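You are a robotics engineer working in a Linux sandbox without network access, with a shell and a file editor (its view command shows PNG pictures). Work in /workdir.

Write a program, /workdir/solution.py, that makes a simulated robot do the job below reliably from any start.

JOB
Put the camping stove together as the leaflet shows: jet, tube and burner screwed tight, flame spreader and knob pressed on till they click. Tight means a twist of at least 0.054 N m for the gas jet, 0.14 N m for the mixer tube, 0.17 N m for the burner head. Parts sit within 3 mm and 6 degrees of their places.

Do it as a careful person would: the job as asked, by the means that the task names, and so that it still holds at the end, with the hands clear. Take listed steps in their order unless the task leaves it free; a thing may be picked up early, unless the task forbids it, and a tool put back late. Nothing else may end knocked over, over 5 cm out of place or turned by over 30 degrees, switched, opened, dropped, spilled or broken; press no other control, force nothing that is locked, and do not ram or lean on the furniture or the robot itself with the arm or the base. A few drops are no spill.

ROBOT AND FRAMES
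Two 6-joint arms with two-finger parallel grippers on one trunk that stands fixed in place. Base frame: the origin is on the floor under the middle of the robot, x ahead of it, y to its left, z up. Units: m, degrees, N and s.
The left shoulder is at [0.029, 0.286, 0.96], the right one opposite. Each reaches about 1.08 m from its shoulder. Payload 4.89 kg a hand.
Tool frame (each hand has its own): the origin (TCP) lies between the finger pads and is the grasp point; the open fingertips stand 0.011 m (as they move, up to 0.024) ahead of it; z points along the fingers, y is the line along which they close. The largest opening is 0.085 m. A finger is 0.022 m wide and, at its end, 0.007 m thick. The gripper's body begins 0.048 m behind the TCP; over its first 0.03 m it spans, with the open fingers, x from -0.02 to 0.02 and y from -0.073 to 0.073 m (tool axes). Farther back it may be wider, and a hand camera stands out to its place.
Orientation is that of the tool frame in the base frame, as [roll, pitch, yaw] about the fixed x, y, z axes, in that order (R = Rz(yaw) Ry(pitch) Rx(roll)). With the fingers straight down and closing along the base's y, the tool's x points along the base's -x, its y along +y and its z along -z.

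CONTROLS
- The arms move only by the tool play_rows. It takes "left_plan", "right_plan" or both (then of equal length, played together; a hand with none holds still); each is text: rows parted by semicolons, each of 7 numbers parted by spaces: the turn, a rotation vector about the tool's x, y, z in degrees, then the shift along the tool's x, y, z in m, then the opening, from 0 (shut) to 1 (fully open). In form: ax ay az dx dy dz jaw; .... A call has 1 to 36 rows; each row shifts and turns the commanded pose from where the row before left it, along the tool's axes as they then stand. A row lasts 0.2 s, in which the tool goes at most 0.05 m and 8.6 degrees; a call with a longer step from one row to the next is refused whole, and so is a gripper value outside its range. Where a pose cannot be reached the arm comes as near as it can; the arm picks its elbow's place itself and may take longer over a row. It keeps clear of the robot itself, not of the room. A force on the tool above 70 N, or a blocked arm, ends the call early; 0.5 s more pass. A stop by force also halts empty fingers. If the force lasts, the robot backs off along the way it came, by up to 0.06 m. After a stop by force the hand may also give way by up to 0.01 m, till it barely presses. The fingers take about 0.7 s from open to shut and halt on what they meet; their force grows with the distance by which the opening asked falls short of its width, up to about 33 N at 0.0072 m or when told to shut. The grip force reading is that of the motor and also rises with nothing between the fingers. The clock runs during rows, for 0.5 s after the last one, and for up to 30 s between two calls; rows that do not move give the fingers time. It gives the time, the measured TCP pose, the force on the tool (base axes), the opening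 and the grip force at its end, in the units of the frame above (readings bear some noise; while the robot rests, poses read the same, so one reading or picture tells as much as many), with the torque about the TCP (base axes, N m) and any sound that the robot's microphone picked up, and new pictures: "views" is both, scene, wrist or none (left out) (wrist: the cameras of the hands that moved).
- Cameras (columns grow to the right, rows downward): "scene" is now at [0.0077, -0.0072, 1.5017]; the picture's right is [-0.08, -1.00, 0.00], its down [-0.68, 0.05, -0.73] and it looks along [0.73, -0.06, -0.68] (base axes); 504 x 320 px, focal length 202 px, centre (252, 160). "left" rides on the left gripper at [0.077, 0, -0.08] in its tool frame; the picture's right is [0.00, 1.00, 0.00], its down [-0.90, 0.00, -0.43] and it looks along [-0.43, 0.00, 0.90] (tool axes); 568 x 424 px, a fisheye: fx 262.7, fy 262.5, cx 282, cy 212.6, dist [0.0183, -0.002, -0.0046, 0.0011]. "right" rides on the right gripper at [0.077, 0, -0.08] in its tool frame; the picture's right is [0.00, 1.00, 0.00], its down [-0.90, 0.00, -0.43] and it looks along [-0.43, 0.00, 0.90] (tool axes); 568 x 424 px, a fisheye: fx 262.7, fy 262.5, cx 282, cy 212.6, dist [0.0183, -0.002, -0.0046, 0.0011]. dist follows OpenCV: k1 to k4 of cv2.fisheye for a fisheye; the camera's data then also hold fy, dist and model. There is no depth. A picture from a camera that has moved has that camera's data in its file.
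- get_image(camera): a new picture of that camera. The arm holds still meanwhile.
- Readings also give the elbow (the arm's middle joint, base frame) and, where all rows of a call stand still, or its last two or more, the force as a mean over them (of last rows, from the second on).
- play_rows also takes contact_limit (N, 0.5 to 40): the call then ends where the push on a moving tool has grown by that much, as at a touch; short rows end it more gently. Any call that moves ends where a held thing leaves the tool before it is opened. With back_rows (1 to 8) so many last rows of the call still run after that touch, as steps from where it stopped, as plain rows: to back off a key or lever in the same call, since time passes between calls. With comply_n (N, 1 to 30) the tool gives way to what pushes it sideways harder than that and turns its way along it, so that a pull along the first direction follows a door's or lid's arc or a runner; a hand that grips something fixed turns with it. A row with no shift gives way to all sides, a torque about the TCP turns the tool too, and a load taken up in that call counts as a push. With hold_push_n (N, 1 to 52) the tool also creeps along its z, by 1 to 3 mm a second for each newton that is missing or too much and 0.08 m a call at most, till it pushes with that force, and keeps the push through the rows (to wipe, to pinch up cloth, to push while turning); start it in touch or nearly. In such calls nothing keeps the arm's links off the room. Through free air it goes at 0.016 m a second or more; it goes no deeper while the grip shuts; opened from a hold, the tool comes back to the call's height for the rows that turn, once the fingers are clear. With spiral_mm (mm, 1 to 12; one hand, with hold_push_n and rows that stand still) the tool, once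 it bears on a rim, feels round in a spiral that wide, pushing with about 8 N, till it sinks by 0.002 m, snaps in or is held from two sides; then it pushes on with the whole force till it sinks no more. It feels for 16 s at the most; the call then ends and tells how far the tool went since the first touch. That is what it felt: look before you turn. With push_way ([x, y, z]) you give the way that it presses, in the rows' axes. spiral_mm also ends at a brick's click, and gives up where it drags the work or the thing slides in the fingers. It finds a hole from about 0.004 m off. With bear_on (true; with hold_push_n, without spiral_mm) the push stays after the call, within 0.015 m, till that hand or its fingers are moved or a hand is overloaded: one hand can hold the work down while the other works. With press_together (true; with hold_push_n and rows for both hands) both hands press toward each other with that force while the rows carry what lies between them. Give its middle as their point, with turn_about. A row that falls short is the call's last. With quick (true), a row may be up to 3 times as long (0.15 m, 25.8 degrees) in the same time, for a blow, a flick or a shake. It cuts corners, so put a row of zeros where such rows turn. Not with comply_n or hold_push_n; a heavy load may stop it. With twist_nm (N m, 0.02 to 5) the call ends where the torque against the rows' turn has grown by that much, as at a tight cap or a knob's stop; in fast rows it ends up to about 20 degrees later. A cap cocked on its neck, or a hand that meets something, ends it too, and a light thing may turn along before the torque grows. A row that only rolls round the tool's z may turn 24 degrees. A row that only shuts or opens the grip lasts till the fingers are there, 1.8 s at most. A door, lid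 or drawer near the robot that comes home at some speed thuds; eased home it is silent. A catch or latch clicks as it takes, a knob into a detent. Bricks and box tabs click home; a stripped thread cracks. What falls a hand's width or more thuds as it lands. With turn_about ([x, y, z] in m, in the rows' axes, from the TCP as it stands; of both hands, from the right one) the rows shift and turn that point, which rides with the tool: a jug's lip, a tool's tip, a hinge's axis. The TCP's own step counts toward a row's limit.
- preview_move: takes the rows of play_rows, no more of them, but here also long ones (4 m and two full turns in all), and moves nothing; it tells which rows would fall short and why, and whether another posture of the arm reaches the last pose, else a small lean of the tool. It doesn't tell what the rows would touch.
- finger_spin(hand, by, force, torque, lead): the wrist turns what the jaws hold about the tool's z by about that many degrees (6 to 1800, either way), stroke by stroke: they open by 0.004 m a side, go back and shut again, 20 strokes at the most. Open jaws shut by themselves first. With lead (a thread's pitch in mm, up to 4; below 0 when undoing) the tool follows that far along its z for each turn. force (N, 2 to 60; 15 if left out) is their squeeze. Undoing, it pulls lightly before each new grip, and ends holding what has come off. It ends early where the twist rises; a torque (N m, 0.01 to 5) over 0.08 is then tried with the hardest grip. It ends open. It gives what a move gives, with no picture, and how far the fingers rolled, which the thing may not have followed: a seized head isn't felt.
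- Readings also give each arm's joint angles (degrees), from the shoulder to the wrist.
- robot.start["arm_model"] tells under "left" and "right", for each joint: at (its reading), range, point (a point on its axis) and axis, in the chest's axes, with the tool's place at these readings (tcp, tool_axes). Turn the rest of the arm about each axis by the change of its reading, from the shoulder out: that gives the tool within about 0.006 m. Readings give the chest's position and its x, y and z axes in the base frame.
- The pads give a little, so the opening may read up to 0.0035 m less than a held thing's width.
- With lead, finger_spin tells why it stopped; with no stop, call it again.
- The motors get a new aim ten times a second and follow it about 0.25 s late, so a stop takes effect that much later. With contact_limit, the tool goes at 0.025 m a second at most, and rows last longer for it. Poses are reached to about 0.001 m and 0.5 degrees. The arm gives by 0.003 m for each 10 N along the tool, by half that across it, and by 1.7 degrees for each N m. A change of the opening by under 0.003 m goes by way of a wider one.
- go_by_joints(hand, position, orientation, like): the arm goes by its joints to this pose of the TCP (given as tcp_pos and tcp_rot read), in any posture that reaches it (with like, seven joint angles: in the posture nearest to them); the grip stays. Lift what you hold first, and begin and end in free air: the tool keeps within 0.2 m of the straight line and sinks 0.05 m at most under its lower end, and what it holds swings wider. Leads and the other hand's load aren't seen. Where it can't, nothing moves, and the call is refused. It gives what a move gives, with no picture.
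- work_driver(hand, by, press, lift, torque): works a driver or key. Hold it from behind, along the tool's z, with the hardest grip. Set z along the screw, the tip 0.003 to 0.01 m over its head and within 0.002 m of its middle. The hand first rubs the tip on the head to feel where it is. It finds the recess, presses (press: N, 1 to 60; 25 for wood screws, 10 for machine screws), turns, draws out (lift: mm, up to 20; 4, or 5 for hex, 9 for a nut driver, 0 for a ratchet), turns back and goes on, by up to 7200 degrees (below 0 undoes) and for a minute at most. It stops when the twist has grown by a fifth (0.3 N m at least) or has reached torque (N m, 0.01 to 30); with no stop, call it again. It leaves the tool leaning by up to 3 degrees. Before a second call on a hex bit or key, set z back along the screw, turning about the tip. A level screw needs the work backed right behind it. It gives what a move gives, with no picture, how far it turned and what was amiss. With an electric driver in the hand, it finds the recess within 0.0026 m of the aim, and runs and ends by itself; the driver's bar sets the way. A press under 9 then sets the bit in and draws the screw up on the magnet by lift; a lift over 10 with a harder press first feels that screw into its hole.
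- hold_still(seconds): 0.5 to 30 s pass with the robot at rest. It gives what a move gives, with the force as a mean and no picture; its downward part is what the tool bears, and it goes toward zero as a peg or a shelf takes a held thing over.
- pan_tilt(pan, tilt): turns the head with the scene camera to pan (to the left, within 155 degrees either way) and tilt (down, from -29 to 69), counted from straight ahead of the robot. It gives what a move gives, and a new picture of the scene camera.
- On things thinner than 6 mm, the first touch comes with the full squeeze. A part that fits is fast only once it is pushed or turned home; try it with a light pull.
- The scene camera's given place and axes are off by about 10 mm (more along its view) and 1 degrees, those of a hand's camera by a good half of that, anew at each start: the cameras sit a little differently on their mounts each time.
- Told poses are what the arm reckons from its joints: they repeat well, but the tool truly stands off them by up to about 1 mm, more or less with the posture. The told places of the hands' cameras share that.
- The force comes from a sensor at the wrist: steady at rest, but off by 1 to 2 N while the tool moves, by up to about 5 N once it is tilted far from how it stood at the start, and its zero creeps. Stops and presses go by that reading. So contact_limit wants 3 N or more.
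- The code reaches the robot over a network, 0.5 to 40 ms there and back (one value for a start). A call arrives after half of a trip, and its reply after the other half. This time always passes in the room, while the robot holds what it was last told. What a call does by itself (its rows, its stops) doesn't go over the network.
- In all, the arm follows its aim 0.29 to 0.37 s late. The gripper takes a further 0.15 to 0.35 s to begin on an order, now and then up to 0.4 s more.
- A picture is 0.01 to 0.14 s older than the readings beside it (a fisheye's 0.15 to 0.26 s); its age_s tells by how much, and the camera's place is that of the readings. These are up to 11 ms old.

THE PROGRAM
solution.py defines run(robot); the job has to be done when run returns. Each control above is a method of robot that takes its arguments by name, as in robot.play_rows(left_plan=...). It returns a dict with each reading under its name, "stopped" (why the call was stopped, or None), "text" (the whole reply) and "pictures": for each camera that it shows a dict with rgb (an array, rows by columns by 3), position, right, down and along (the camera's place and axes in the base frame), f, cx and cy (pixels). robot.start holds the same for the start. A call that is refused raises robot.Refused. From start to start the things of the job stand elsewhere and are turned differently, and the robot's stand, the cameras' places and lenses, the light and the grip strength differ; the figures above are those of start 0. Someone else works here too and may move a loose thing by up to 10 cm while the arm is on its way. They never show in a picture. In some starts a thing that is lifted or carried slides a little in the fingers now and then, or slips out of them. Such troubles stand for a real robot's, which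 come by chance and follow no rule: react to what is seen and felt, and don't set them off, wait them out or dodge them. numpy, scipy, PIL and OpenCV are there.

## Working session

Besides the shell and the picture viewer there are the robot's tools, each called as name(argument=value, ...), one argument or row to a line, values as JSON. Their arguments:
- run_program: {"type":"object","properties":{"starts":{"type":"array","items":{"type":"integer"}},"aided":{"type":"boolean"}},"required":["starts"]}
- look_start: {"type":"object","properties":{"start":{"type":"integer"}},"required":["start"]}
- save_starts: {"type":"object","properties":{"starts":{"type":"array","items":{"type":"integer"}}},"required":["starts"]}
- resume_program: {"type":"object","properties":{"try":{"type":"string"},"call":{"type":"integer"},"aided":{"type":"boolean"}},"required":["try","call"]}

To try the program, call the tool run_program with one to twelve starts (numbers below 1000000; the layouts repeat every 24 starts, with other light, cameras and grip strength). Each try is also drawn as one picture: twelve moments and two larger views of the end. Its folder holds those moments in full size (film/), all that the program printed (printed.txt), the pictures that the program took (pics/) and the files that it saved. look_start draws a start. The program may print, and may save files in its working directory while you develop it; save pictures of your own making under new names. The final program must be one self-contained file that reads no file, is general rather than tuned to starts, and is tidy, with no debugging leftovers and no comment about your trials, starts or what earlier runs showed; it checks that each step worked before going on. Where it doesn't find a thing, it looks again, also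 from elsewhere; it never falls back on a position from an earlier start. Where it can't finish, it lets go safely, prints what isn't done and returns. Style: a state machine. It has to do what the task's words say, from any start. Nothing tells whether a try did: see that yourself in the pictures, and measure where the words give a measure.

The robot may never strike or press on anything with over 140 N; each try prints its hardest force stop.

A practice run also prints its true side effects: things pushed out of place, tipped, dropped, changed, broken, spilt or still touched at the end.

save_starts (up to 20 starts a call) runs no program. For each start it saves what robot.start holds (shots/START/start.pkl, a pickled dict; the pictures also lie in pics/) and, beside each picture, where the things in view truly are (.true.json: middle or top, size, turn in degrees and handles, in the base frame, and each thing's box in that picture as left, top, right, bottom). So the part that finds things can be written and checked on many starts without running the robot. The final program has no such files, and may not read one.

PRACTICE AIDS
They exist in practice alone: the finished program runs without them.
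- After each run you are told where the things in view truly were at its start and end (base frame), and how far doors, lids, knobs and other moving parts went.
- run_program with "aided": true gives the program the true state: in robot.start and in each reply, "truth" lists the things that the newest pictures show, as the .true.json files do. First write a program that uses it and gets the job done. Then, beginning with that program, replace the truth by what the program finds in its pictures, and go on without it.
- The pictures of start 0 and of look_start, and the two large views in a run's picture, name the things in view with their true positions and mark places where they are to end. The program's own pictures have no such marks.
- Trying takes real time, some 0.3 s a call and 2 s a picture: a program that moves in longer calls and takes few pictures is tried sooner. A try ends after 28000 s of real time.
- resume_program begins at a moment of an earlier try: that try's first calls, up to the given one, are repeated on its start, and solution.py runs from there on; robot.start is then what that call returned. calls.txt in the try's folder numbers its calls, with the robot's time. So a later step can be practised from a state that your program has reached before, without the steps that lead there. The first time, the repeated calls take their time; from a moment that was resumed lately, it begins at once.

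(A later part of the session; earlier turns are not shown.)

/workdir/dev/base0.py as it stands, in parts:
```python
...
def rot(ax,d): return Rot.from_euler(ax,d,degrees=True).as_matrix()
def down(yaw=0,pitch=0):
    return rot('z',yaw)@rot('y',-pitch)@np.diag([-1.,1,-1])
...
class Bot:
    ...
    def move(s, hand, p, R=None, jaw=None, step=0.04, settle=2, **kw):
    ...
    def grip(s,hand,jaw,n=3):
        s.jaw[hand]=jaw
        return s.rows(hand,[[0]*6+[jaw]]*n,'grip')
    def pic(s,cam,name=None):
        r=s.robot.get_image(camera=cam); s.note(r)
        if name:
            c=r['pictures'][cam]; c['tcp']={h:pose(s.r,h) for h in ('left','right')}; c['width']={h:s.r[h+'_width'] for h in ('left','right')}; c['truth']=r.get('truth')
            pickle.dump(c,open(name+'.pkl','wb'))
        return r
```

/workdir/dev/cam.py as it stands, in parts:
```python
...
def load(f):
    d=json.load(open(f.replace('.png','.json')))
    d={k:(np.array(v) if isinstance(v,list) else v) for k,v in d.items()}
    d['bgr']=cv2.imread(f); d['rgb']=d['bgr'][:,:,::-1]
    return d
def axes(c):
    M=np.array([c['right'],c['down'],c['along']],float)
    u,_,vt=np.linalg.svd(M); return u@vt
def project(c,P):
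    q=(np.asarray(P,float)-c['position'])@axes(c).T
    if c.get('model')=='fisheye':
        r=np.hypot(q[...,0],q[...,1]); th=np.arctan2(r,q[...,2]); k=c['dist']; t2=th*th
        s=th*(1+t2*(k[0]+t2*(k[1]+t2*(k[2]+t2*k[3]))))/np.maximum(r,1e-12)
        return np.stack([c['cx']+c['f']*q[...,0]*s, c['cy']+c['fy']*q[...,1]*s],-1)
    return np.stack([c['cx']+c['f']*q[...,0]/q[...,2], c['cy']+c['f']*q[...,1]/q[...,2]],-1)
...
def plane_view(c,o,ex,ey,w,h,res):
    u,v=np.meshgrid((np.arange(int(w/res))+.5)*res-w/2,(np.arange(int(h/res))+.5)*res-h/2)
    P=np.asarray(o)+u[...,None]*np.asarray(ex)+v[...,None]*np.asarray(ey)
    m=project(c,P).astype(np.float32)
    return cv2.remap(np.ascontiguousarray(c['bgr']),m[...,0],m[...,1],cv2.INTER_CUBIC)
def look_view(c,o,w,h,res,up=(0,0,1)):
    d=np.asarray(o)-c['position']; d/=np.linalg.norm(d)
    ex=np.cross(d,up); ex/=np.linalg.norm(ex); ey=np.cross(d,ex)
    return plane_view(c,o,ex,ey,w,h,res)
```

```bash
cd /workdir; d=$(ls -d runs/* | tail -1); ls $d; cut -c1-420 $d/log.txt
```

```text
base0.pkl
base1.pkl
base2.pkl
base3.pkl
base4.pkl
calls.txt
film
film.png
grip_front.pkl
grip_front0.0.pkl
grip_front0.3.pkl
grip_front0.6.pkl
grip_side.pkl
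log.txt
own0.0.pkl
own0.3.pkl
own0.6.pkl
pics
printed.txt
solution.py
play_rows [ 0.7  -0.3   0.95] right t=1.6 p=[0.7004, -0.3001, 0.9501] r=[-180.0, -0.2, 180.0] F=[-0.5, -0.3, 0.4] T=[0.02, -0.09, 0.0] w=0.0851 g=0.1 stop=None 
hold_still  right t=2.7 p=[0.7005, -0.3, 0.9497] r=[-180.0, 0.0, -180.0] F=[0.0, -0.6, 0.0] T=[0.08, -0.02, 0.0] w=0.0851 g=0.0 stop=None 
hold_still  right t=3.7 p=[0.7005, -0.3, 0.9497] r=[-180.0, 0.0, -180.0] F=[0.2, -0.5, -0.2] T=[0.06, 0.01, 0.0] w=0.0851 g=0.0 stop=None 
hold_still  right t=4.7 p=[0.7005, -0.3, 0.9497] r=[-180.0, 0.0, -180.0] F=[-0.3, -0.5, 0.3] T=[0.06, -0.06, -0.01] w=0.0851 g=0.1 stop=None 
play_rows  right t=5.5 p=[0.7005, -0.3, 0.9497] r=[-180.0, 0.0, -180.0] F=[-0.5, -0.6, 0.0] T=[0.07, -0.1, -0.01] w=0.0851 g=0.1 stop=None 
play_rows  right t=6.4 p=[0.7005, -0.3, 0.9497] r=[-180.0, 0.0, -180.0] F=[-0.2, -0.4, 0.2] T=[0.05, -0.06, -0.02] w=0.0851 g=0.0 stop=None 
play_rows  right t=7.2 p=[0.6993, -0.2996, 0.9496] r=[-180.0, 0.0, -180.0] F=[-0.1, -0.4, 0.4] T=[0.05, -0.03, -0.03] w=0.0851 g=0.0 stop=None 
play_rows  right t=8.0 p=[0.6994, -0.2996, 0.9495] r=[-180.0, 0.0, -180.0] F=[-0.3, -0.5, 0.3] T=[0.07, -0.06, -0.02] w=0.0851 g=0.2 stop=None 
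play_rows  right t=8.8 p=[0.6994, -0.2996, 0.9495] r=[-180.0, 0.0, -180.0] F=[-0.2, -0.7, 0.1] T=[0.09, -0.03, -0.02] w=0.0851 g=0.1 stop=None 
play_rows  right t=9.7 p=[0.6793, -0.2993, 0.9491] r=[180.0, 0.0, 171.8] F=[0.8, -0.3, 0.1] T=[0.03, 0.08, -0.01] w=0.0851 g=0.1 stop=None 
hold_still  right t=11.2 p=[0.6791, -0.2992, 0.949] r=[180.0, 0.0, 171.9] F=[0.0, -0.6, -1.0] T=[0.06, -0.02, 0.0] w=0.0851 g=0.1 stop=None 
{'stopped': None, 'text': 'right hand would fall short: row 1 (row 1: joint 3 at its end (1 is at the shoulder); short by 0.226 m and 0.0 degrees; no clear posture reaches the last pose from here)', 'right hand would fall short': 'row 1 (row 1: joint 3 at its end (1 is at the shoulder); short by 0.226 m and 0.0 degrees; no clear posture reaches the last pose from here)', 'truth': [{'name': 'pot support', 'centre': [0
play_rows [ 0.7  -0.12  0.95] right t=13.2 p=[0.6998, -0.1199, 0.9503] r=[179.9, -0.2, 179.9] F=[0.3, -0.5, -0.5] T=[0.06, 0.02, -0.01] w=0.0851 g=0.1 stop=None 
play_rows [0.7  0.13 1.  ] left t=16.9 p=[0.6999, 0.1295, 0.9997] r=[179.8, 50.2, 90.0] F=[1.9, 1.3, 3.2] T=[0.28, 0.15, -0.19] w=0.0851 g=0.0 stop=None 
play_rows [ 0.7  -0.12  0.95] right t=20.3 p=[0.6998, -0.1202, 0.9503] r=[-180.0, 0.1, -90.0] F=[0.1, -0.4, -0.1] T=[0.05, -0.01, -0.01] w=0.0851 g=0.1 stop=None 
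play_rows grip right t=22.2 p=[0.6998, -0.1202, 0.9503] r=[-180.0, 0.1, -90.0] F=[0.1, -0.2, -0.1] T=[0.01, 0.0, -0.01] w=0.0511 g=0.2 stop=None 
play_rows grip right t=23.9 p=[0.6998, -0.1202, 0.9503] r=[-180.0, 0.1, -90.0] F=[-0.4, -0.4, 0.1] T=[0.05, -0.09, 0.0] w=0.0252 g=0.1 stop=None 
play_rows grip right t=25.6 p=[0.6998, -0.1202, 0.9503] r=[-180.0, 0.1, -90.0] F=[-0.3, -0.8, 0.5] T=[0.09, -0.07, -0.01] w=0.0 g=24.3 stop=None 
play_rows grip right t=27.6 p=[0.6998, -0.1202, 0.9503] r=[-180.0, 0.1, -90.0] F=[-0.5, -0.7, 0.4] T=[0.09, -0.1, 0.0] w=0.0851 g=0.1 stop=None 
play_rows [0.6 0.3 1. ] left t=31.3 p=[0.6005, 0.3005, 1.0008] r=[179.8, 0.0, 179.7] F=[0.4, 0.3, -0.2] T=[-0.02, 0.03, 0.0] w=0.0851 g=0.0 stop=None 
play_rows [ 0.8 -0.1  0.9] right t=34.7 p=[0.8003, -0.0998, 0.8999] r=[-179.9, 0.1, -179.9] F=[-0.7, -0.7, -0.4] T=[0.08, -0.1, 0.01] w=0.0851 g=0.2 stop=None 
play_rows [ 0.83 -0.1   0.83] right t=36.1 p=[0.8297, -0.0998, 0.8303] r=[-179.9, 0.1, -179.9] F=[0.2, 0.1, 0.2] T=[-0.01, 0.01, 0.01] w=0.0851 g=0.0 stop=None 
play_rows [ 0.85 -0.1   0.83] right t=38.0 p=[0.8505, -0.1005, 0.8303] r=[180.0, 25.0, -179.9] F=[0.5, -1.4, 0.4] T=[0.18, 0.06, 0.07] w=0.0851 g=0.1 stop=None 
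play_rows [ 0.84   -0.0827  0.83  ] right t=40.6 p=[0.8401, -0.0829, 0.8301] r=[-179.9, 25.0, -120.0] F=[1.3, 0.5, -0.9] T=[-0.02, 0.12, 0.03] w=0.0851 g=0.1 stop=None 
play_rows [ 0.83 -0.1   0.83] right t=44.9 p=[0.8296, -0.0993, 0.8296] r=[-179.9, -0.1, 120.0] F=[-0.3, 0.2, -0.4] T=[-0.04, -0.07, 0.02] w=0.0851 g=0.1 stop=None 
play_rows [ 0.81 -0.1   0.83] right t=47.9 p=[0.8085, -0.1011, 0.8293] r=[-180.0, -24.7, 179.7] F=[0.0, 0.1, -0.5] T=[-0.04, 0.04, 0.04] w=0.0851 g=0.0 stop=None 
right hand would fall short: row 1 (row 1: joint 3 at its end (1 is at the shoulder); short by 0.301 m and 0.0 degrees; no clear posture reaches the last pose from here)
play_rows [0.9  0.1  0.95] right t=48.8 p=[0.8085, -0.1011, 0.8293] r=[-179.9, -24.7, 179.7] F=[0.1, -0.1, -0.8] T=[-0.04, 0.06, 0.03] w=0.0851 g=0.1 stop=None right hand out of reach, approached as far as the arm can: row 1 (row 1: joint 3 at its end (1 is at the shoulder); short by 0.037 m and 3.0 degrees)
dict_keys(['stopped', 'text', 'time_s', 'left_tcp_pos', 'left_tcp_rot', 'left_wrist_force', 'left_wrist_torque', 'left_width', 'left_grasp_force', 'left_joint angles', 'left_elbow', 'right_tcp_pos', 'right_tcp_rot', 'right_wrist_force', 'right_wrist_torque', 'right_width', 'right_grasp_force', 'right_joint angles', 'right_elbow', 'right hand out of reach, approached as far as the arm can', "right joints allow a turn 
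```

```bash
cd /workdir; cat >> dev/cam.py <<'E'
import pickle,glob
def lp(f):
    c=pickle.load(open(f,'rb')); c['bgr']=np.ascontiguousarray(c['rgb'][:,:,::-1]); return c
def last(): return sorted(glob.glob('/workdir/runs/*'),key=lambda s:int(s.split('/')[-1].split('_')[0]))[-1]
def mosaic(ims,n,f='/tmp/a.png'):
    h=max(i.shape[0] for i in ims); w=max(i.shape[1] for i in ims)
    ims=[cv2.copyMakeBorder(i,0,h-i.shape[0],0,w-i.shape[1],0) for i in ims]
    while len(ims)%n: ims.append(np.zeros_like(ims[0]))
    cv2.imwrite(f,np.vstack([np.hstack(ims[i:i+n]) for i in range(0,len(ims),n)]))
def grid(m,res,w,h,step=0.01,col=(0,255,0)):
    m=m.copy(); o=m.copy()
    for k in range(-40,41):
        x=int((k*step+w/2)/res); y=int((k*step+h/2)/res)
        cv2.line(o,(x,0),(x,m.shape[0]),col if k else (0,0,255),1); cv2.line(o,(0,y),(m.shape[1],y),col if k else (0,0,255),1)
    return cv2.addWeighted(m,.75,o,.25,0)
E
python3 - <<'E'
import sys; sys.path.insert(0,'dev')
from cam import *
d=last(); ims=[]
for n in ['grip_side','grip_front','grip_front0.3','grip_front0.0']:
    c=lp(f'{d}/{n}.pkl'); p,R=c['tcp']['right']
    ims.append(grid(plane_view(c,p+[0,0,0.05],(-1,0,0),(0,0,-1),.24,.2,.0004),.0004,.24,.2))
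mosaic(ims,2)
mosaic([lp(f'{d}/{n}.pkl')['bgr'][::-1,::-1] for n in ['own0.6','own0.0','base0','base1','base2','base3']],3,'/tmp/b.png')
E
```

```text
(no output)
```

View /tmp/a.png

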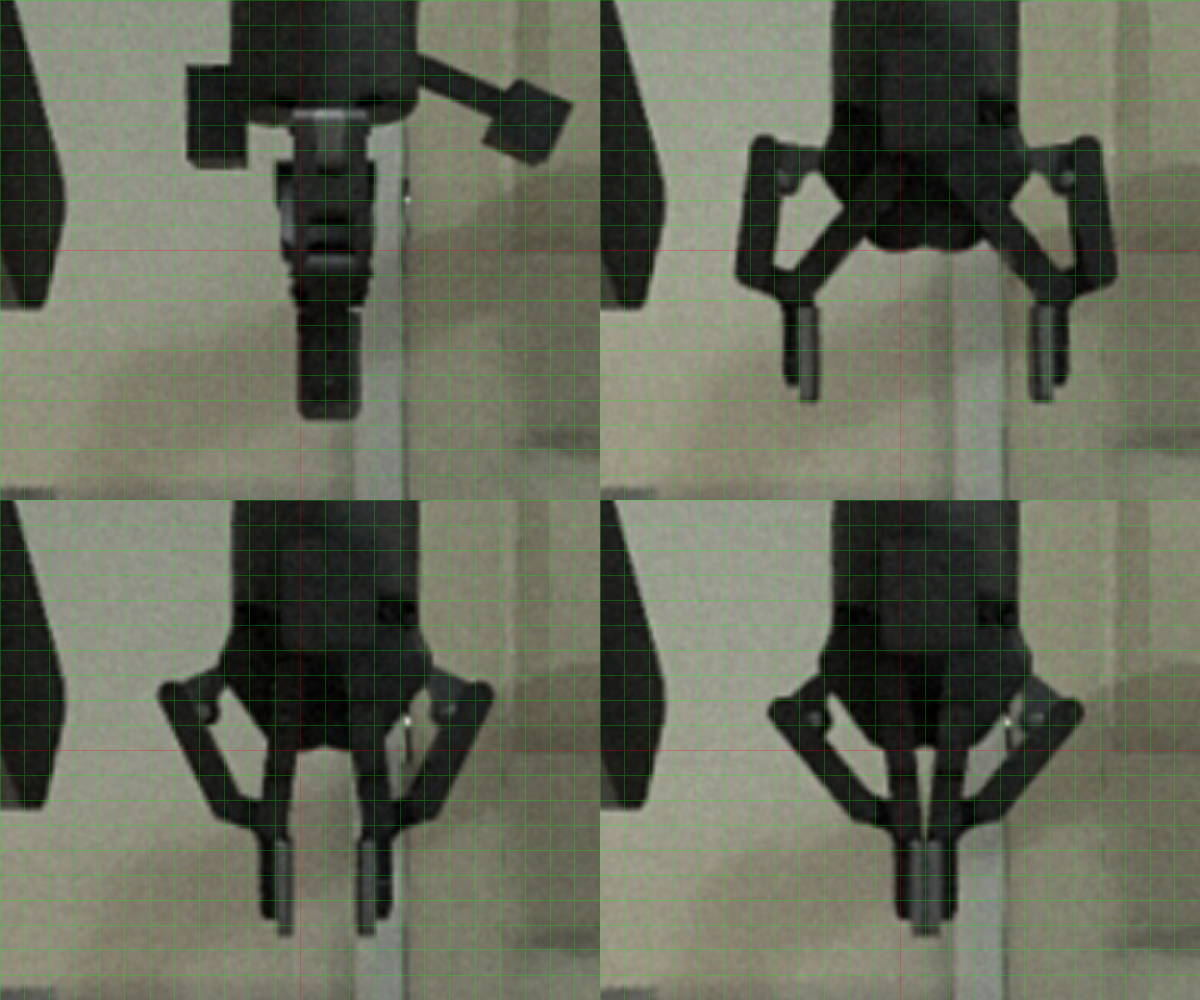

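View /tmp/b.png

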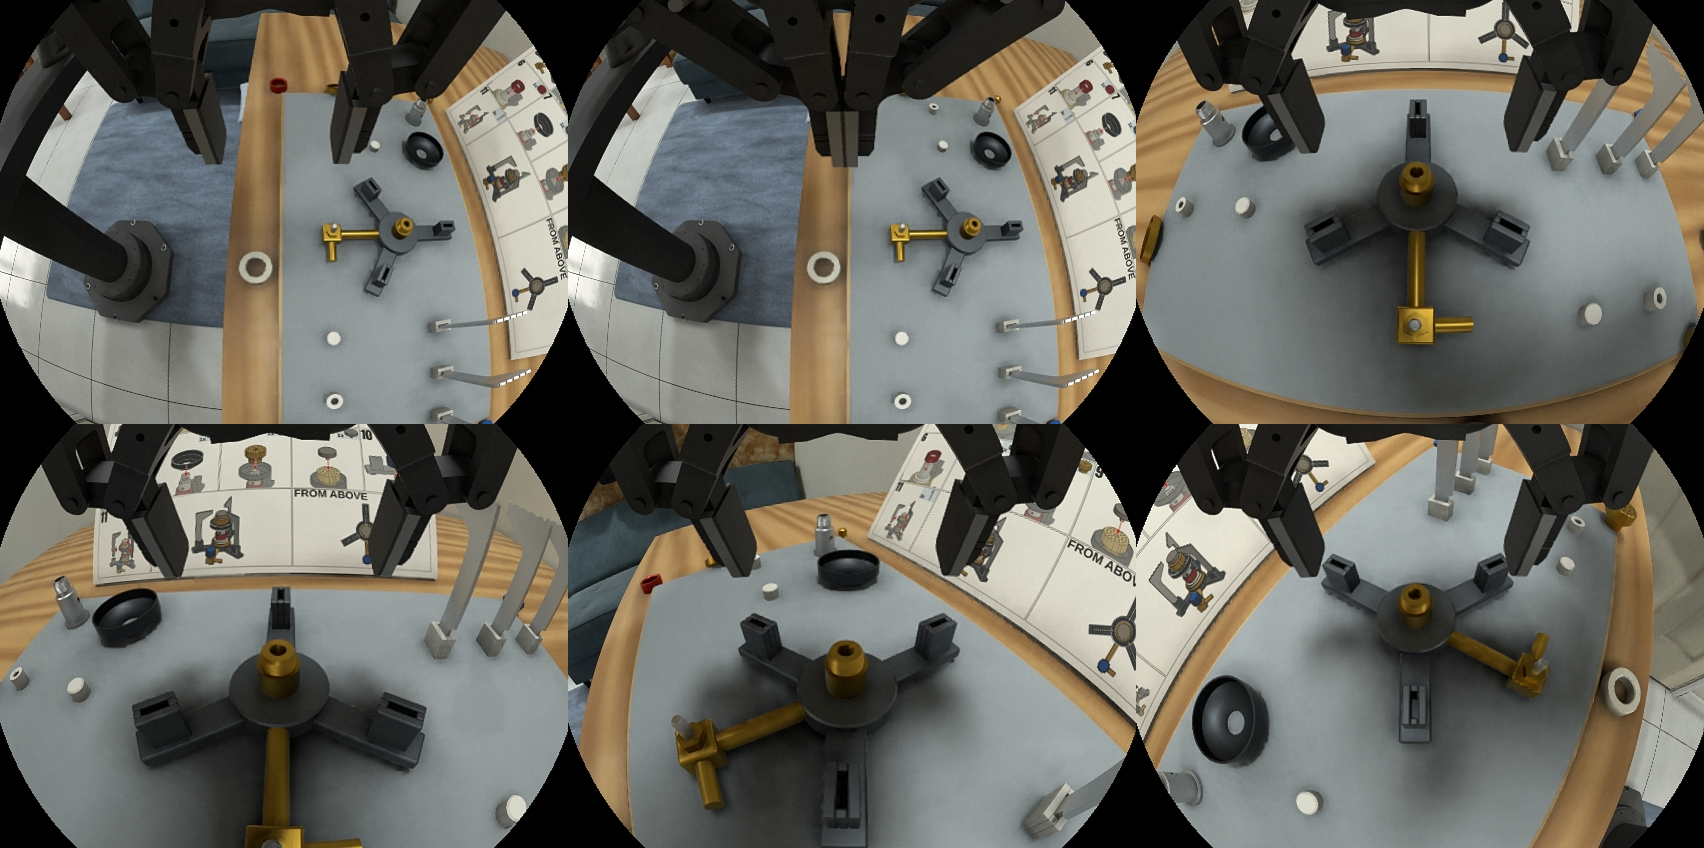

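```bash
cd /workdir; python3 - <<'E'
import sys; sys.path.insert(0,'dev')
from cam import *
d=last(); ims=[]
def z(n,x0,y0,w,h,s,g=0.7):
    m=lp(f'{d}/{n}.pkl')['bgr'][::-1,::-1][y0:y0+h,x0:x0+w]
    m=(255*(m/255.)**g).astype(np.uint8)
    return cv2.resize(m,None,fx=s,fy=s,interpolation=cv2.INTER_CUBIC)
mosaic([z('base2',90,180,320,240,2.6),z('base3',170,110,280,220,2.85),z('base0',150,90,290,260,2.4),z('base1',120,150,320,240,2.6)],2)
E
```

```text
(no output)
```

View /tmp/a.png

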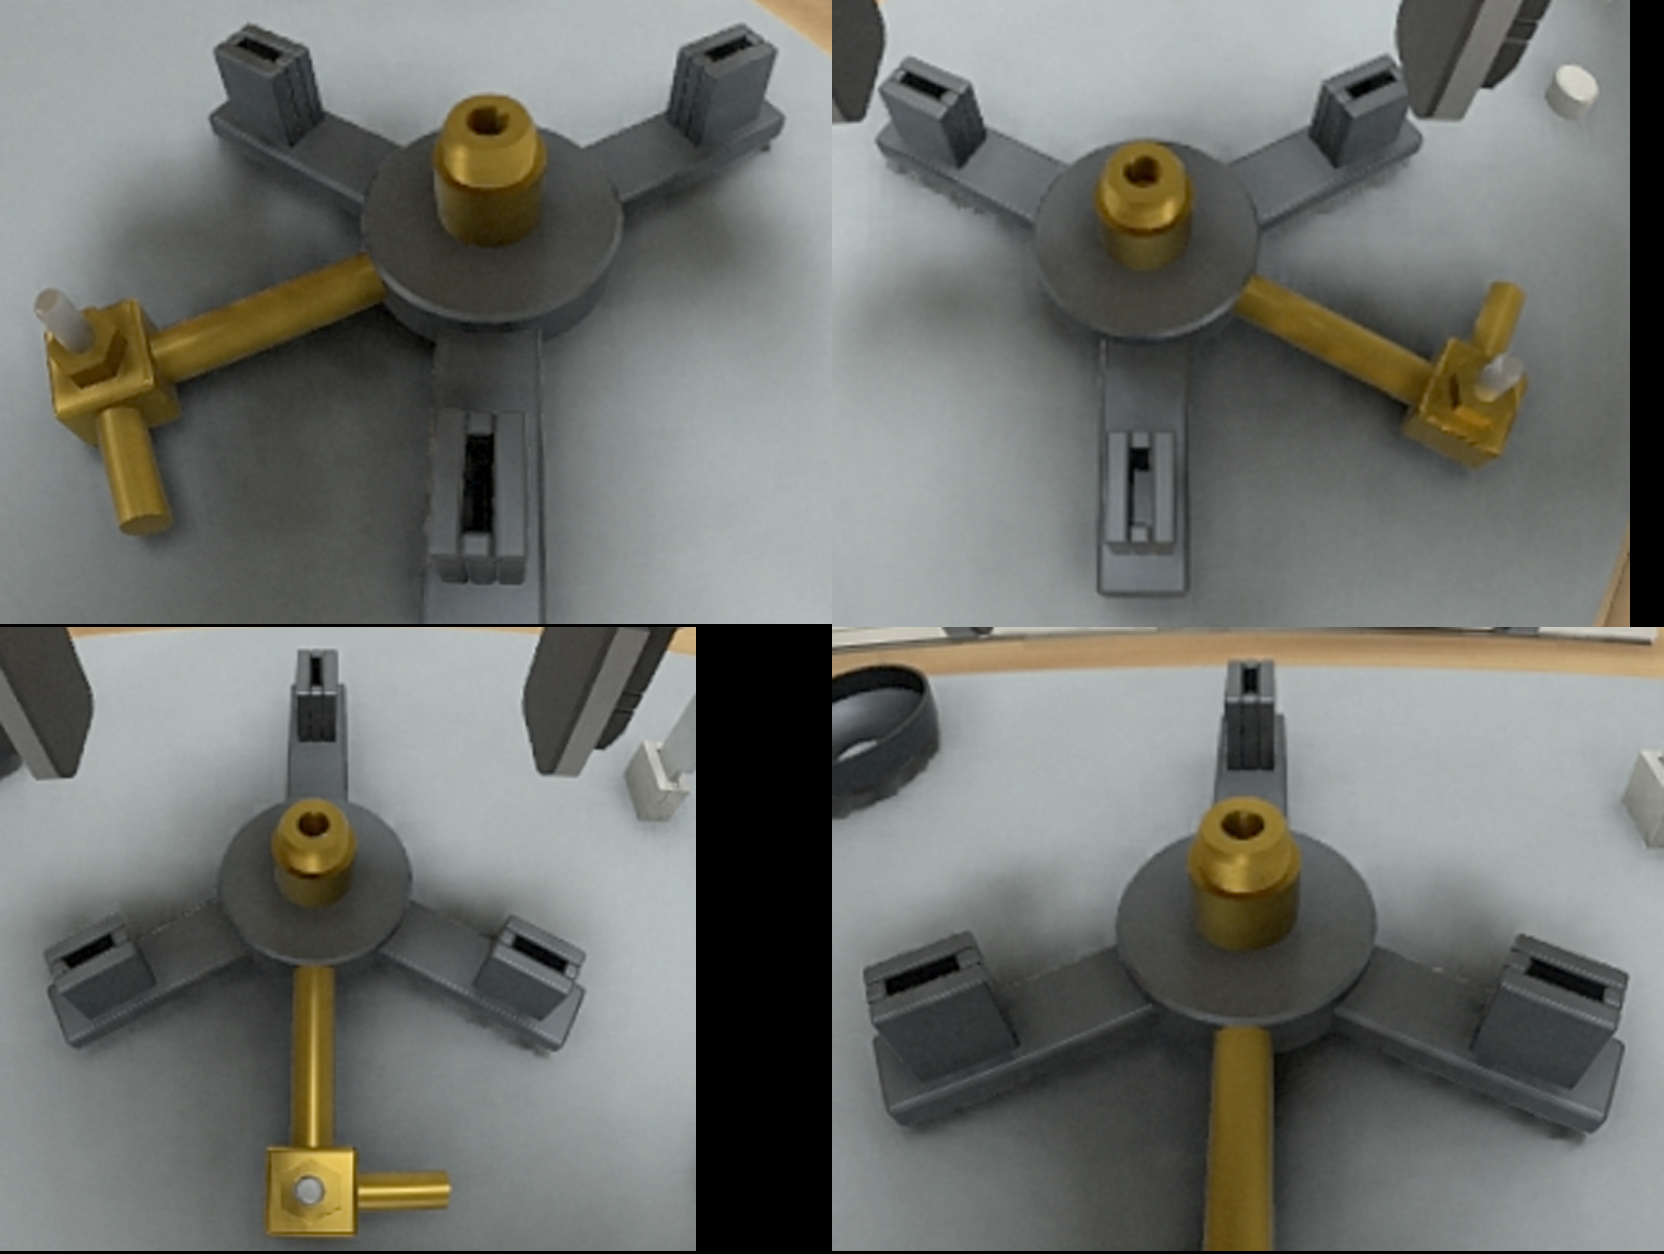

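```bash
cd /workdir; cat >> dev/cam.py <<'E'
from scipy.spatial.transform import Rotation as Rot
def corrected(c,x):
    M=axes(c); d=dict(c)
    d['position']=c['position']+x[:3]@M
    M2=Rot.from_rotvec(x[3:6]).as_matrix().T@M
    d['right'],d['down'],d['along']=M2
    return d
E
cat > dev/ba0.py <<'E'
import sys; sys.path.insert(0,'dev')
from cam import *
from scipy.optimize import least_squares
d='runs/006_start0'
P={'base2':((90,180,2.6,0,0),dict(h=(488,121),s=(50,302),l1=(260,47),l0=(728,49),l2=(478,487))),
'base3':((170,110,2.85,832,0),dict(h=(1141,170),s=(1506,367),l0=(921,83),l2=(1371,84),l1=(1139,486))),
'base0':((150,90,2.4,0,627),dict(h=(313,823),s=(309,1190),l0=(316,669),l1=(87,949),l2=(541,953))),
'base1':((120,150,2.6,832,627),dict(h=(1243,824),l0=(1250,679),l1=(919,976),l2=(1570,980)))}
names=['h','s','l0','l1','l2']
cs={n:lp(f'{d}/{n}.pkl') for n in P}
def res(x):
    r=[]
    for n,((x0,y0,s,ox,oy),pts) in P.items():
        c=corrected(cs[n],x)
        for k,(u,v) in pts.items():
            uv=np.array([567-(x0+(u-ox+.5)/s-.5),423-(y0+(v-oy+.5)/s-.5)])
            i=names.index(k); r+=list(project(c,x[6+3*i:9+3*i])-uv)
    return np.r_[r,x[:3]/0.005*.5,x[3:6]/0.01*.5]
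x0=np.r_[np.zeros(6),np.tile([.82,-.1,.78],5)]
s=least_squares(res,x0,x_scale=0.01)
np.set_printoptions(precision=4,suppress=True)
print(s.x[:3],np.degrees(s.x[3:6])); print(s.x[6:].reshape(-1,3)); print(np.round(s.fun,1))
np.save('dev/he0.npy',s.x[:6])
for n,c in cs.items():
    p,R=c['tcp']['right']; print(R.T@(c['position']-p), (axes(c)@R).round(4).ravel())
E
python3 dev/ba0.py
```

```text
[-0.0036 -0.0065  0.001 ] [-0.0721 -0.0573 -0.0303]
[[ 0.8309 -0.101   0.7855]
 [ 0.7502 -0.1007  0.7813]
 [ 0.8909 -0.1011  0.7792]
 [ 0.801  -0.0487  0.7788]
 [ 0.8003 -0.1532  0.7792]]
[-0.4  0.2  0.  -0.3  0.3 -0.3 -0.5  0.3 -0.6  0.6 -0.3  0.5 -0.4  0.
 -0.2  0.3 -0.4  0.9  0.6  0.6  0.  -0.3  0.3  0.4 -0.  -0.7  0.3 -0.9
 -0.  -0.8  0.5 -0.2  0.5 -0.1  0.   0.3  0.2 -0.5 -0.4 -0.6  0.1 -0.1
 -0.1 -0. ]
[ 0.0763 -0.0004 -0.0811] [ 0.0002  1.      0.0006 -0.9024  0.0004 -0.431  -0.431  -0.0004  0.9024]
[ 0.0763  0.0002 -0.0811] [ 0.0002  1.     -0.0016 -0.9027 -0.0005 -0.4304 -0.4304  0.0015  0.9027]
[ 0.0762 -0.0001 -0.0811] [ 0.0003  1.     -0.     -0.9022  0.0002 -0.4313 -0.4313  0.0001  0.9022]
[ 0.0762 -0.0003 -0.0808] [-0.0003  1.     -0.0016 -0.9019 -0.001  -0.4319 -0.4319  0.0013  0.9019]
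```

```bash
cd /workdir; cat >> dev/base0.py <<'E'
def tip(w): return 0.011+np.sqrt(0.05715**2-(w/2-0.0053)**2)-0.0434
def jawof(w): return float(np.clip(w/0.0852,0,1))
E
cat > dev/e2.py <<'E'
PARTS={'priming dish':(0.048,0.009,0.002),'air collar':(0.03,0.014,0.005),'wind guard':(0.058,0.018,0.010),'gas jet':(0.013,0.019,0.011),'mixer tube':(0.022,0.046,0.02),
'wick ring':(0.037,0.01,0.003),'burner head':(0.038,0.03,0.018),'flame spreader':(0.03,0.022,0.014),'valve knob':(0.026,0.018,0.008)}
def run(robot):
    b=Bot(robot)
    home={'left':[0.6,0.3,0.98],'right':[0.6,-0.3,0.98]}
    T=dict(b.truth)
    for h in home: b.move(h,home[h],down())
    for h,sg in (('left',1),('right',-1)):
        for i,(yaw,pitch,d) in enumerate([(0,0,0.0),(0,25,0.02),(-60*sg,25,0.02),(-90*sg,0,0.0),(45*sg,10,0)]):
            b.move(h,np.array([0.83,0,0.84])+rot('z',yaw)@[d,0,0],down(yaw,pitch)); b.pic(h,f'base_{h}{i}')
        b.move(h,[0.72,0.1*sg,0.88],down(0))
        for j in (0.6,0.3,0.0,1):
            b.grip(h,j); b.pic(h,f'own_{h}{j}')
        b.move(h,home[h],down())
    for n,(w,hh,gz) in PARTS.items():
        t=T[n]; p=np.array(t['centre']); z0=p[2]-hh/2
        h,o,sg=('left','right',1) if p[1]>0 else ('right','left',-1)
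        k=n.split()[-1]
        b.move(h,[p[0]-0.03,p[1],0.9],down(),jaw=1)
        for i,(yaw,pitch,d,dz) in enumerate([(0,0,0.03,0.03),(0,28,0.03,0.025),(-35*sg,28,0.0,0.025)]):
            if n=='burner head' and i: d=0.02; yaw=0 if i==1 else 50
            if n=='flame spreader' and i==2: yaw=-30
            b.move(h,np.array([p[0],p[1],z0+hh+dz])+rot('z',yaw)@[d,0,0],down(yaw,pitch)); b.pic(h,f'{k}_t{i}')
        z=z0+gz+tip(w)
        b.move(h,[p[0],p[1],z+0.03],down(),jaw=jawof(w+0.02))
        b.move(h,[p[0],p[1],z],down())
        b.grip(h,0); b.pic(h,f'{k}_g')
        b.move(h,[p[0],p[1],z+0.04],down())
        b.move(h,[0.68,0.06*sg,0.95],down(90*sg*-1)); b.pic(h,f'{k}_h')
        for i,pitch in enumerate((64.5,82)):
            R=down(90*sg,pitch); axis=R@[-0.43,0,0.903]
            cam=np.array([0.68,0.06*sg,0.95-tip(w)-gz+hh/2])-0.165*axis
            b.move(o,cam-R@[0.077,0,-0.08]-axis*0.04,R)
            b.move(o,cam-R@[0.077,0,-0.08],R); b.pic(o,f'{k}_s{i}')
        b.move(o,home[o],down())
        b.move(h,[p[0],p[1],z+0.04],down())
        b.move(h,[p[0],p[1],z],down(),step=0.01)
        b.grip(h,jawof(w+0.02))
        b.move(h,[p[0],p[1],z+0.05],down())
        b.move(h,home[h],down())
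E
cat dev/base0.py dev/e2.py > solution.py
```

```text
(no output)
```

run_program(
  starts=[19],
  aided=true,
)

```text
start 19: the program ran to its end; ended at 436 s after 276 calls; force stops 0; side effects: none; picture: runs/007_start19/film.png
truly, at the start (base frame, m): pot support middle [0.882, -0.111, 0.805], turned 180.0 degrees; pot support middle [0.882, -0.163, 0.805], turned 180.0 degrees; pot support middle [0.882, -0.215, 0.805], turned 180.0 degrees; priming dish middle [0.886, 0.167, 0.755], turned -125.0 degrees; wick ring middle [0.64, -0.121, 0.745], turned -24.0 degrees; air collar middle [0.673, 0.147, 0.747], turned -22.0 degrees; wind guard middle [0.932, 0.279, 0.749], turned -47.0 degrees; gas jet middle [0.724, 0.175, 0.76], turned -13.0 degrees; mixer tube middle [0.701, 0.074, 0.774], turned 54.0 degrees; burner head middle [0.786, -0.122, 0.766], turned -132.0 degrees; flame spreader middle [0.821, -0.295, 0.751], turned 95.0 degrees; valve knob middle [0.736, -0.196, 0.76], turned 81.0 degrees; stove base middle [0.824, 0.0, 0.77], turned -90.0 degrees; stove kit board middle [0.825, 0.0, 0.754], turned -90.0 degrees
truly, at the end (base frame, m): pot support middle [0.882, -0.112, 0.805], turned -180.0 degrees; pot support middle [0.882, -0.164, 0.805], turned -180.0 degrees; pot support middle [0.882, -0.216, 0.805], turned -180.0 degrees; priming dish middle [0.886, 0.167, 0.755], turned -126.0 degrees; wick ring middle [0.64, -0.121, 0.745], turned -23.0 degrees; air collar middle [0.673, 0.147, 0.747], turned -21.0 degrees; wind guard middle [0.932, 0.279, 0.749], turned -45.0 degrees; gas jet middle [0.724, 0.175, 0.76], turned 1.0 degrees; mixer tube middle [0.701, 0.074, 0.774], turned 54.0 degrees; burner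 head middle [0.785, -0.122, 0.766], turned -135.0 degrees; flame spreader middle [0.821, -0.296, 0.751], turned 96.0 degrees; valve knob middle [0.736, -0.196, 0.76], turned 76.0 degrees; stove base middle [0.824, 0.0, 0.77], turned -90.0 degrees; stove kit board middle [0.825, 0.0, 0.754], turned -90.0 degrees
```

```bash
cd /workdir; d=$(ls -d runs/* | tail -1); grep -v 'stop=None $' $d/log.txt | cut -c1-330 | head -20; grep 'play_rows grip' $d/log.txt | grep -o 'w=.*'| tr '\n' ' '
```

```text
w=0.0513 g=0.0 stop=None  w=0.0252 g=0.1 stop=None  w=0.0 g=31.5 stop=None  w=0.0853 g=0.0 stop=None  w=0.0513 g=0.1 stop=None  w=0.0252 g=0.0 stop=None  w=0.0 g=32.5 stop=None  w=0.0853 g=0.0 stop=None  w=0.0476 g=42.5 stop=None  w=0.0683 g=0.1 stop=None  w=0.0296 g=42.2 stop=None  w=0.0503 g=0.1 stop=None  w=0.0561 g=42.6 stop=None  w=0.0779 g=0.0 stop=None  w=0.0119 g=43.0 stop=None  w=0.0326 g=0.0 stop=None  w=0.0221 g=42.5 stop=None  w=0.0425 g=0.0 stop=None  w=0.0364 g=42.3 stop=None  w=0.0568 g=0.0 stop=None  w=0.0367 g=41.8 stop=None  w=0.0581 g=0.0 stop=None  w=0.0299 g=42.8 stop=None  w=0.0503 g=0.0 stop=None  w=0.0252 g=42.6 stop=None  w=0.0459 g=0.0 stop=None  
```

```bash
cd /workdir; python3 - <<'E'
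import sys; sys.path.insert(0,'dev')
from cam import *
d='runs/007_start19'; ims=[]; ims2=[]
def tip(w): return 0.011+np.sqrt(0.05715**2-(w/2-0.0053)**2)-0.0434
for k,h in [('dish','left'),('collar','left'),('guard','left'),('jet','left'),('tube','left'),('ring','right'),('head','right'),('spreader','right'),('knob','right')]:
    for i,L in ((0,ims),(1,ims2)):
        c=lp(f'{d}/{k}_s{i}.pkl'); p,R=c['tcp'][h]
        o=p-[0,0,tip(c['width'][h])]
        m=look_view(c,o,.08,.06,.00016)
        L.append((255*(m/255.)**.7).astype(np.uint8))
mosaic(ims,3); mosaic(ims2,3,'/tmp/b.png')
E
```

```text
(no output)
```

View /tmp/a.png

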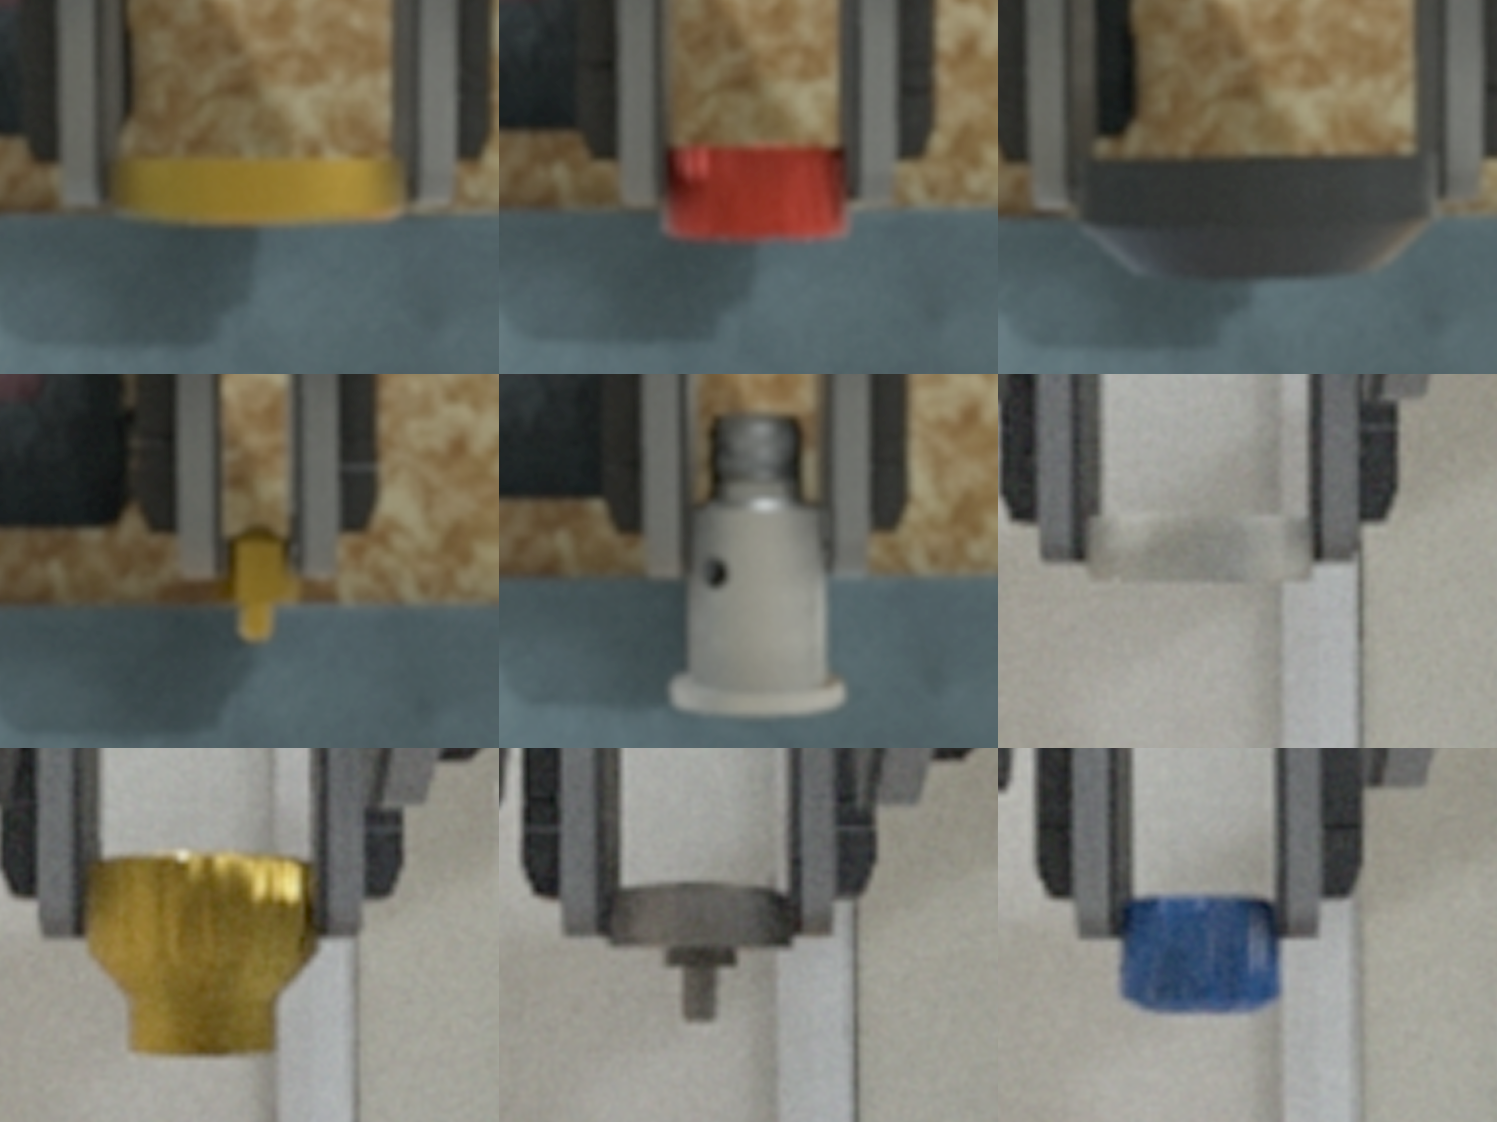

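View /tmp/b.png

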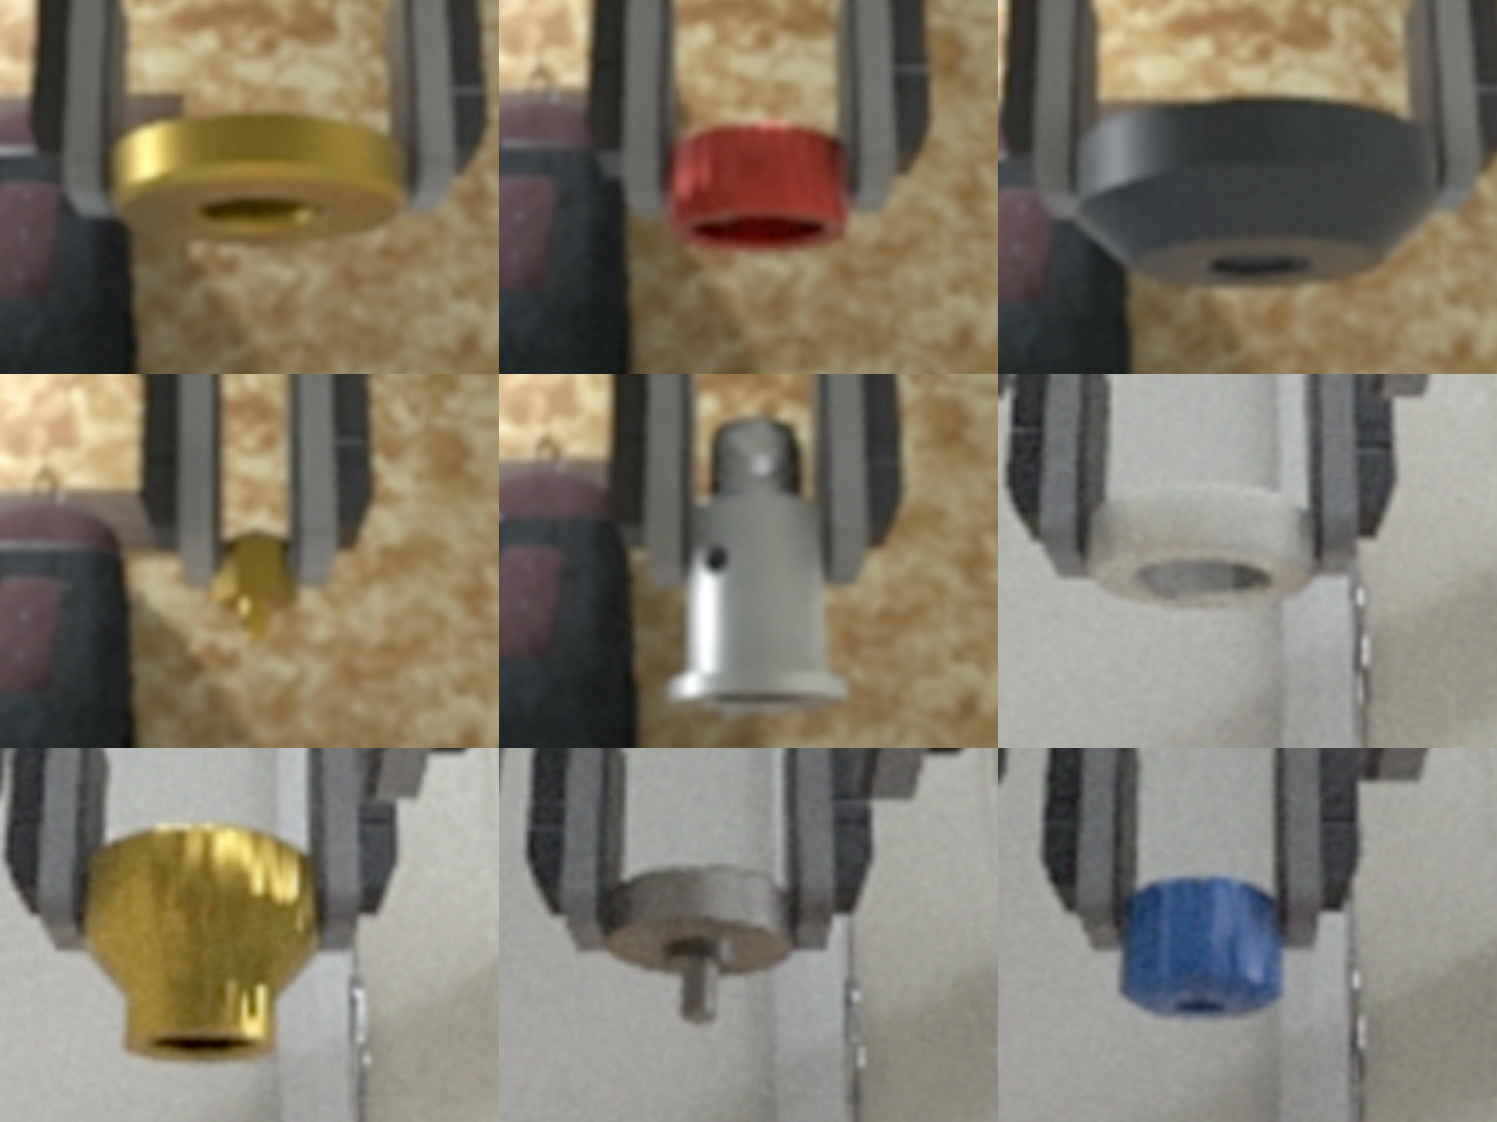

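```bash
cd /workdir; python3 - <<'E'
import sys; sys.path.insert(0,'dev')
from cam import *
d='runs/007_start19'; ims=[]
for k,n in [('dish','priming dish'),('collar','air collar'),('guard','wind guard'),('jet','gas jet'),('tube','mixer tube'),('ring','wick ring'),('head','burner head'),('spreader','flame spreader'),('knob','valve knob')]:
    for i in (0,1):
        c=lp(f'{d}/{k}_t{i}.pkl'); t=[t for t in c['truth'] if t['name']==n][0]
        m=look_view(c,t['centre'],.07,.07,.00025)
        ims.append((255*(m/255.)**.7).astype(np.uint8))
mosaic(ims,6)
E
```

```text
(no output)
```

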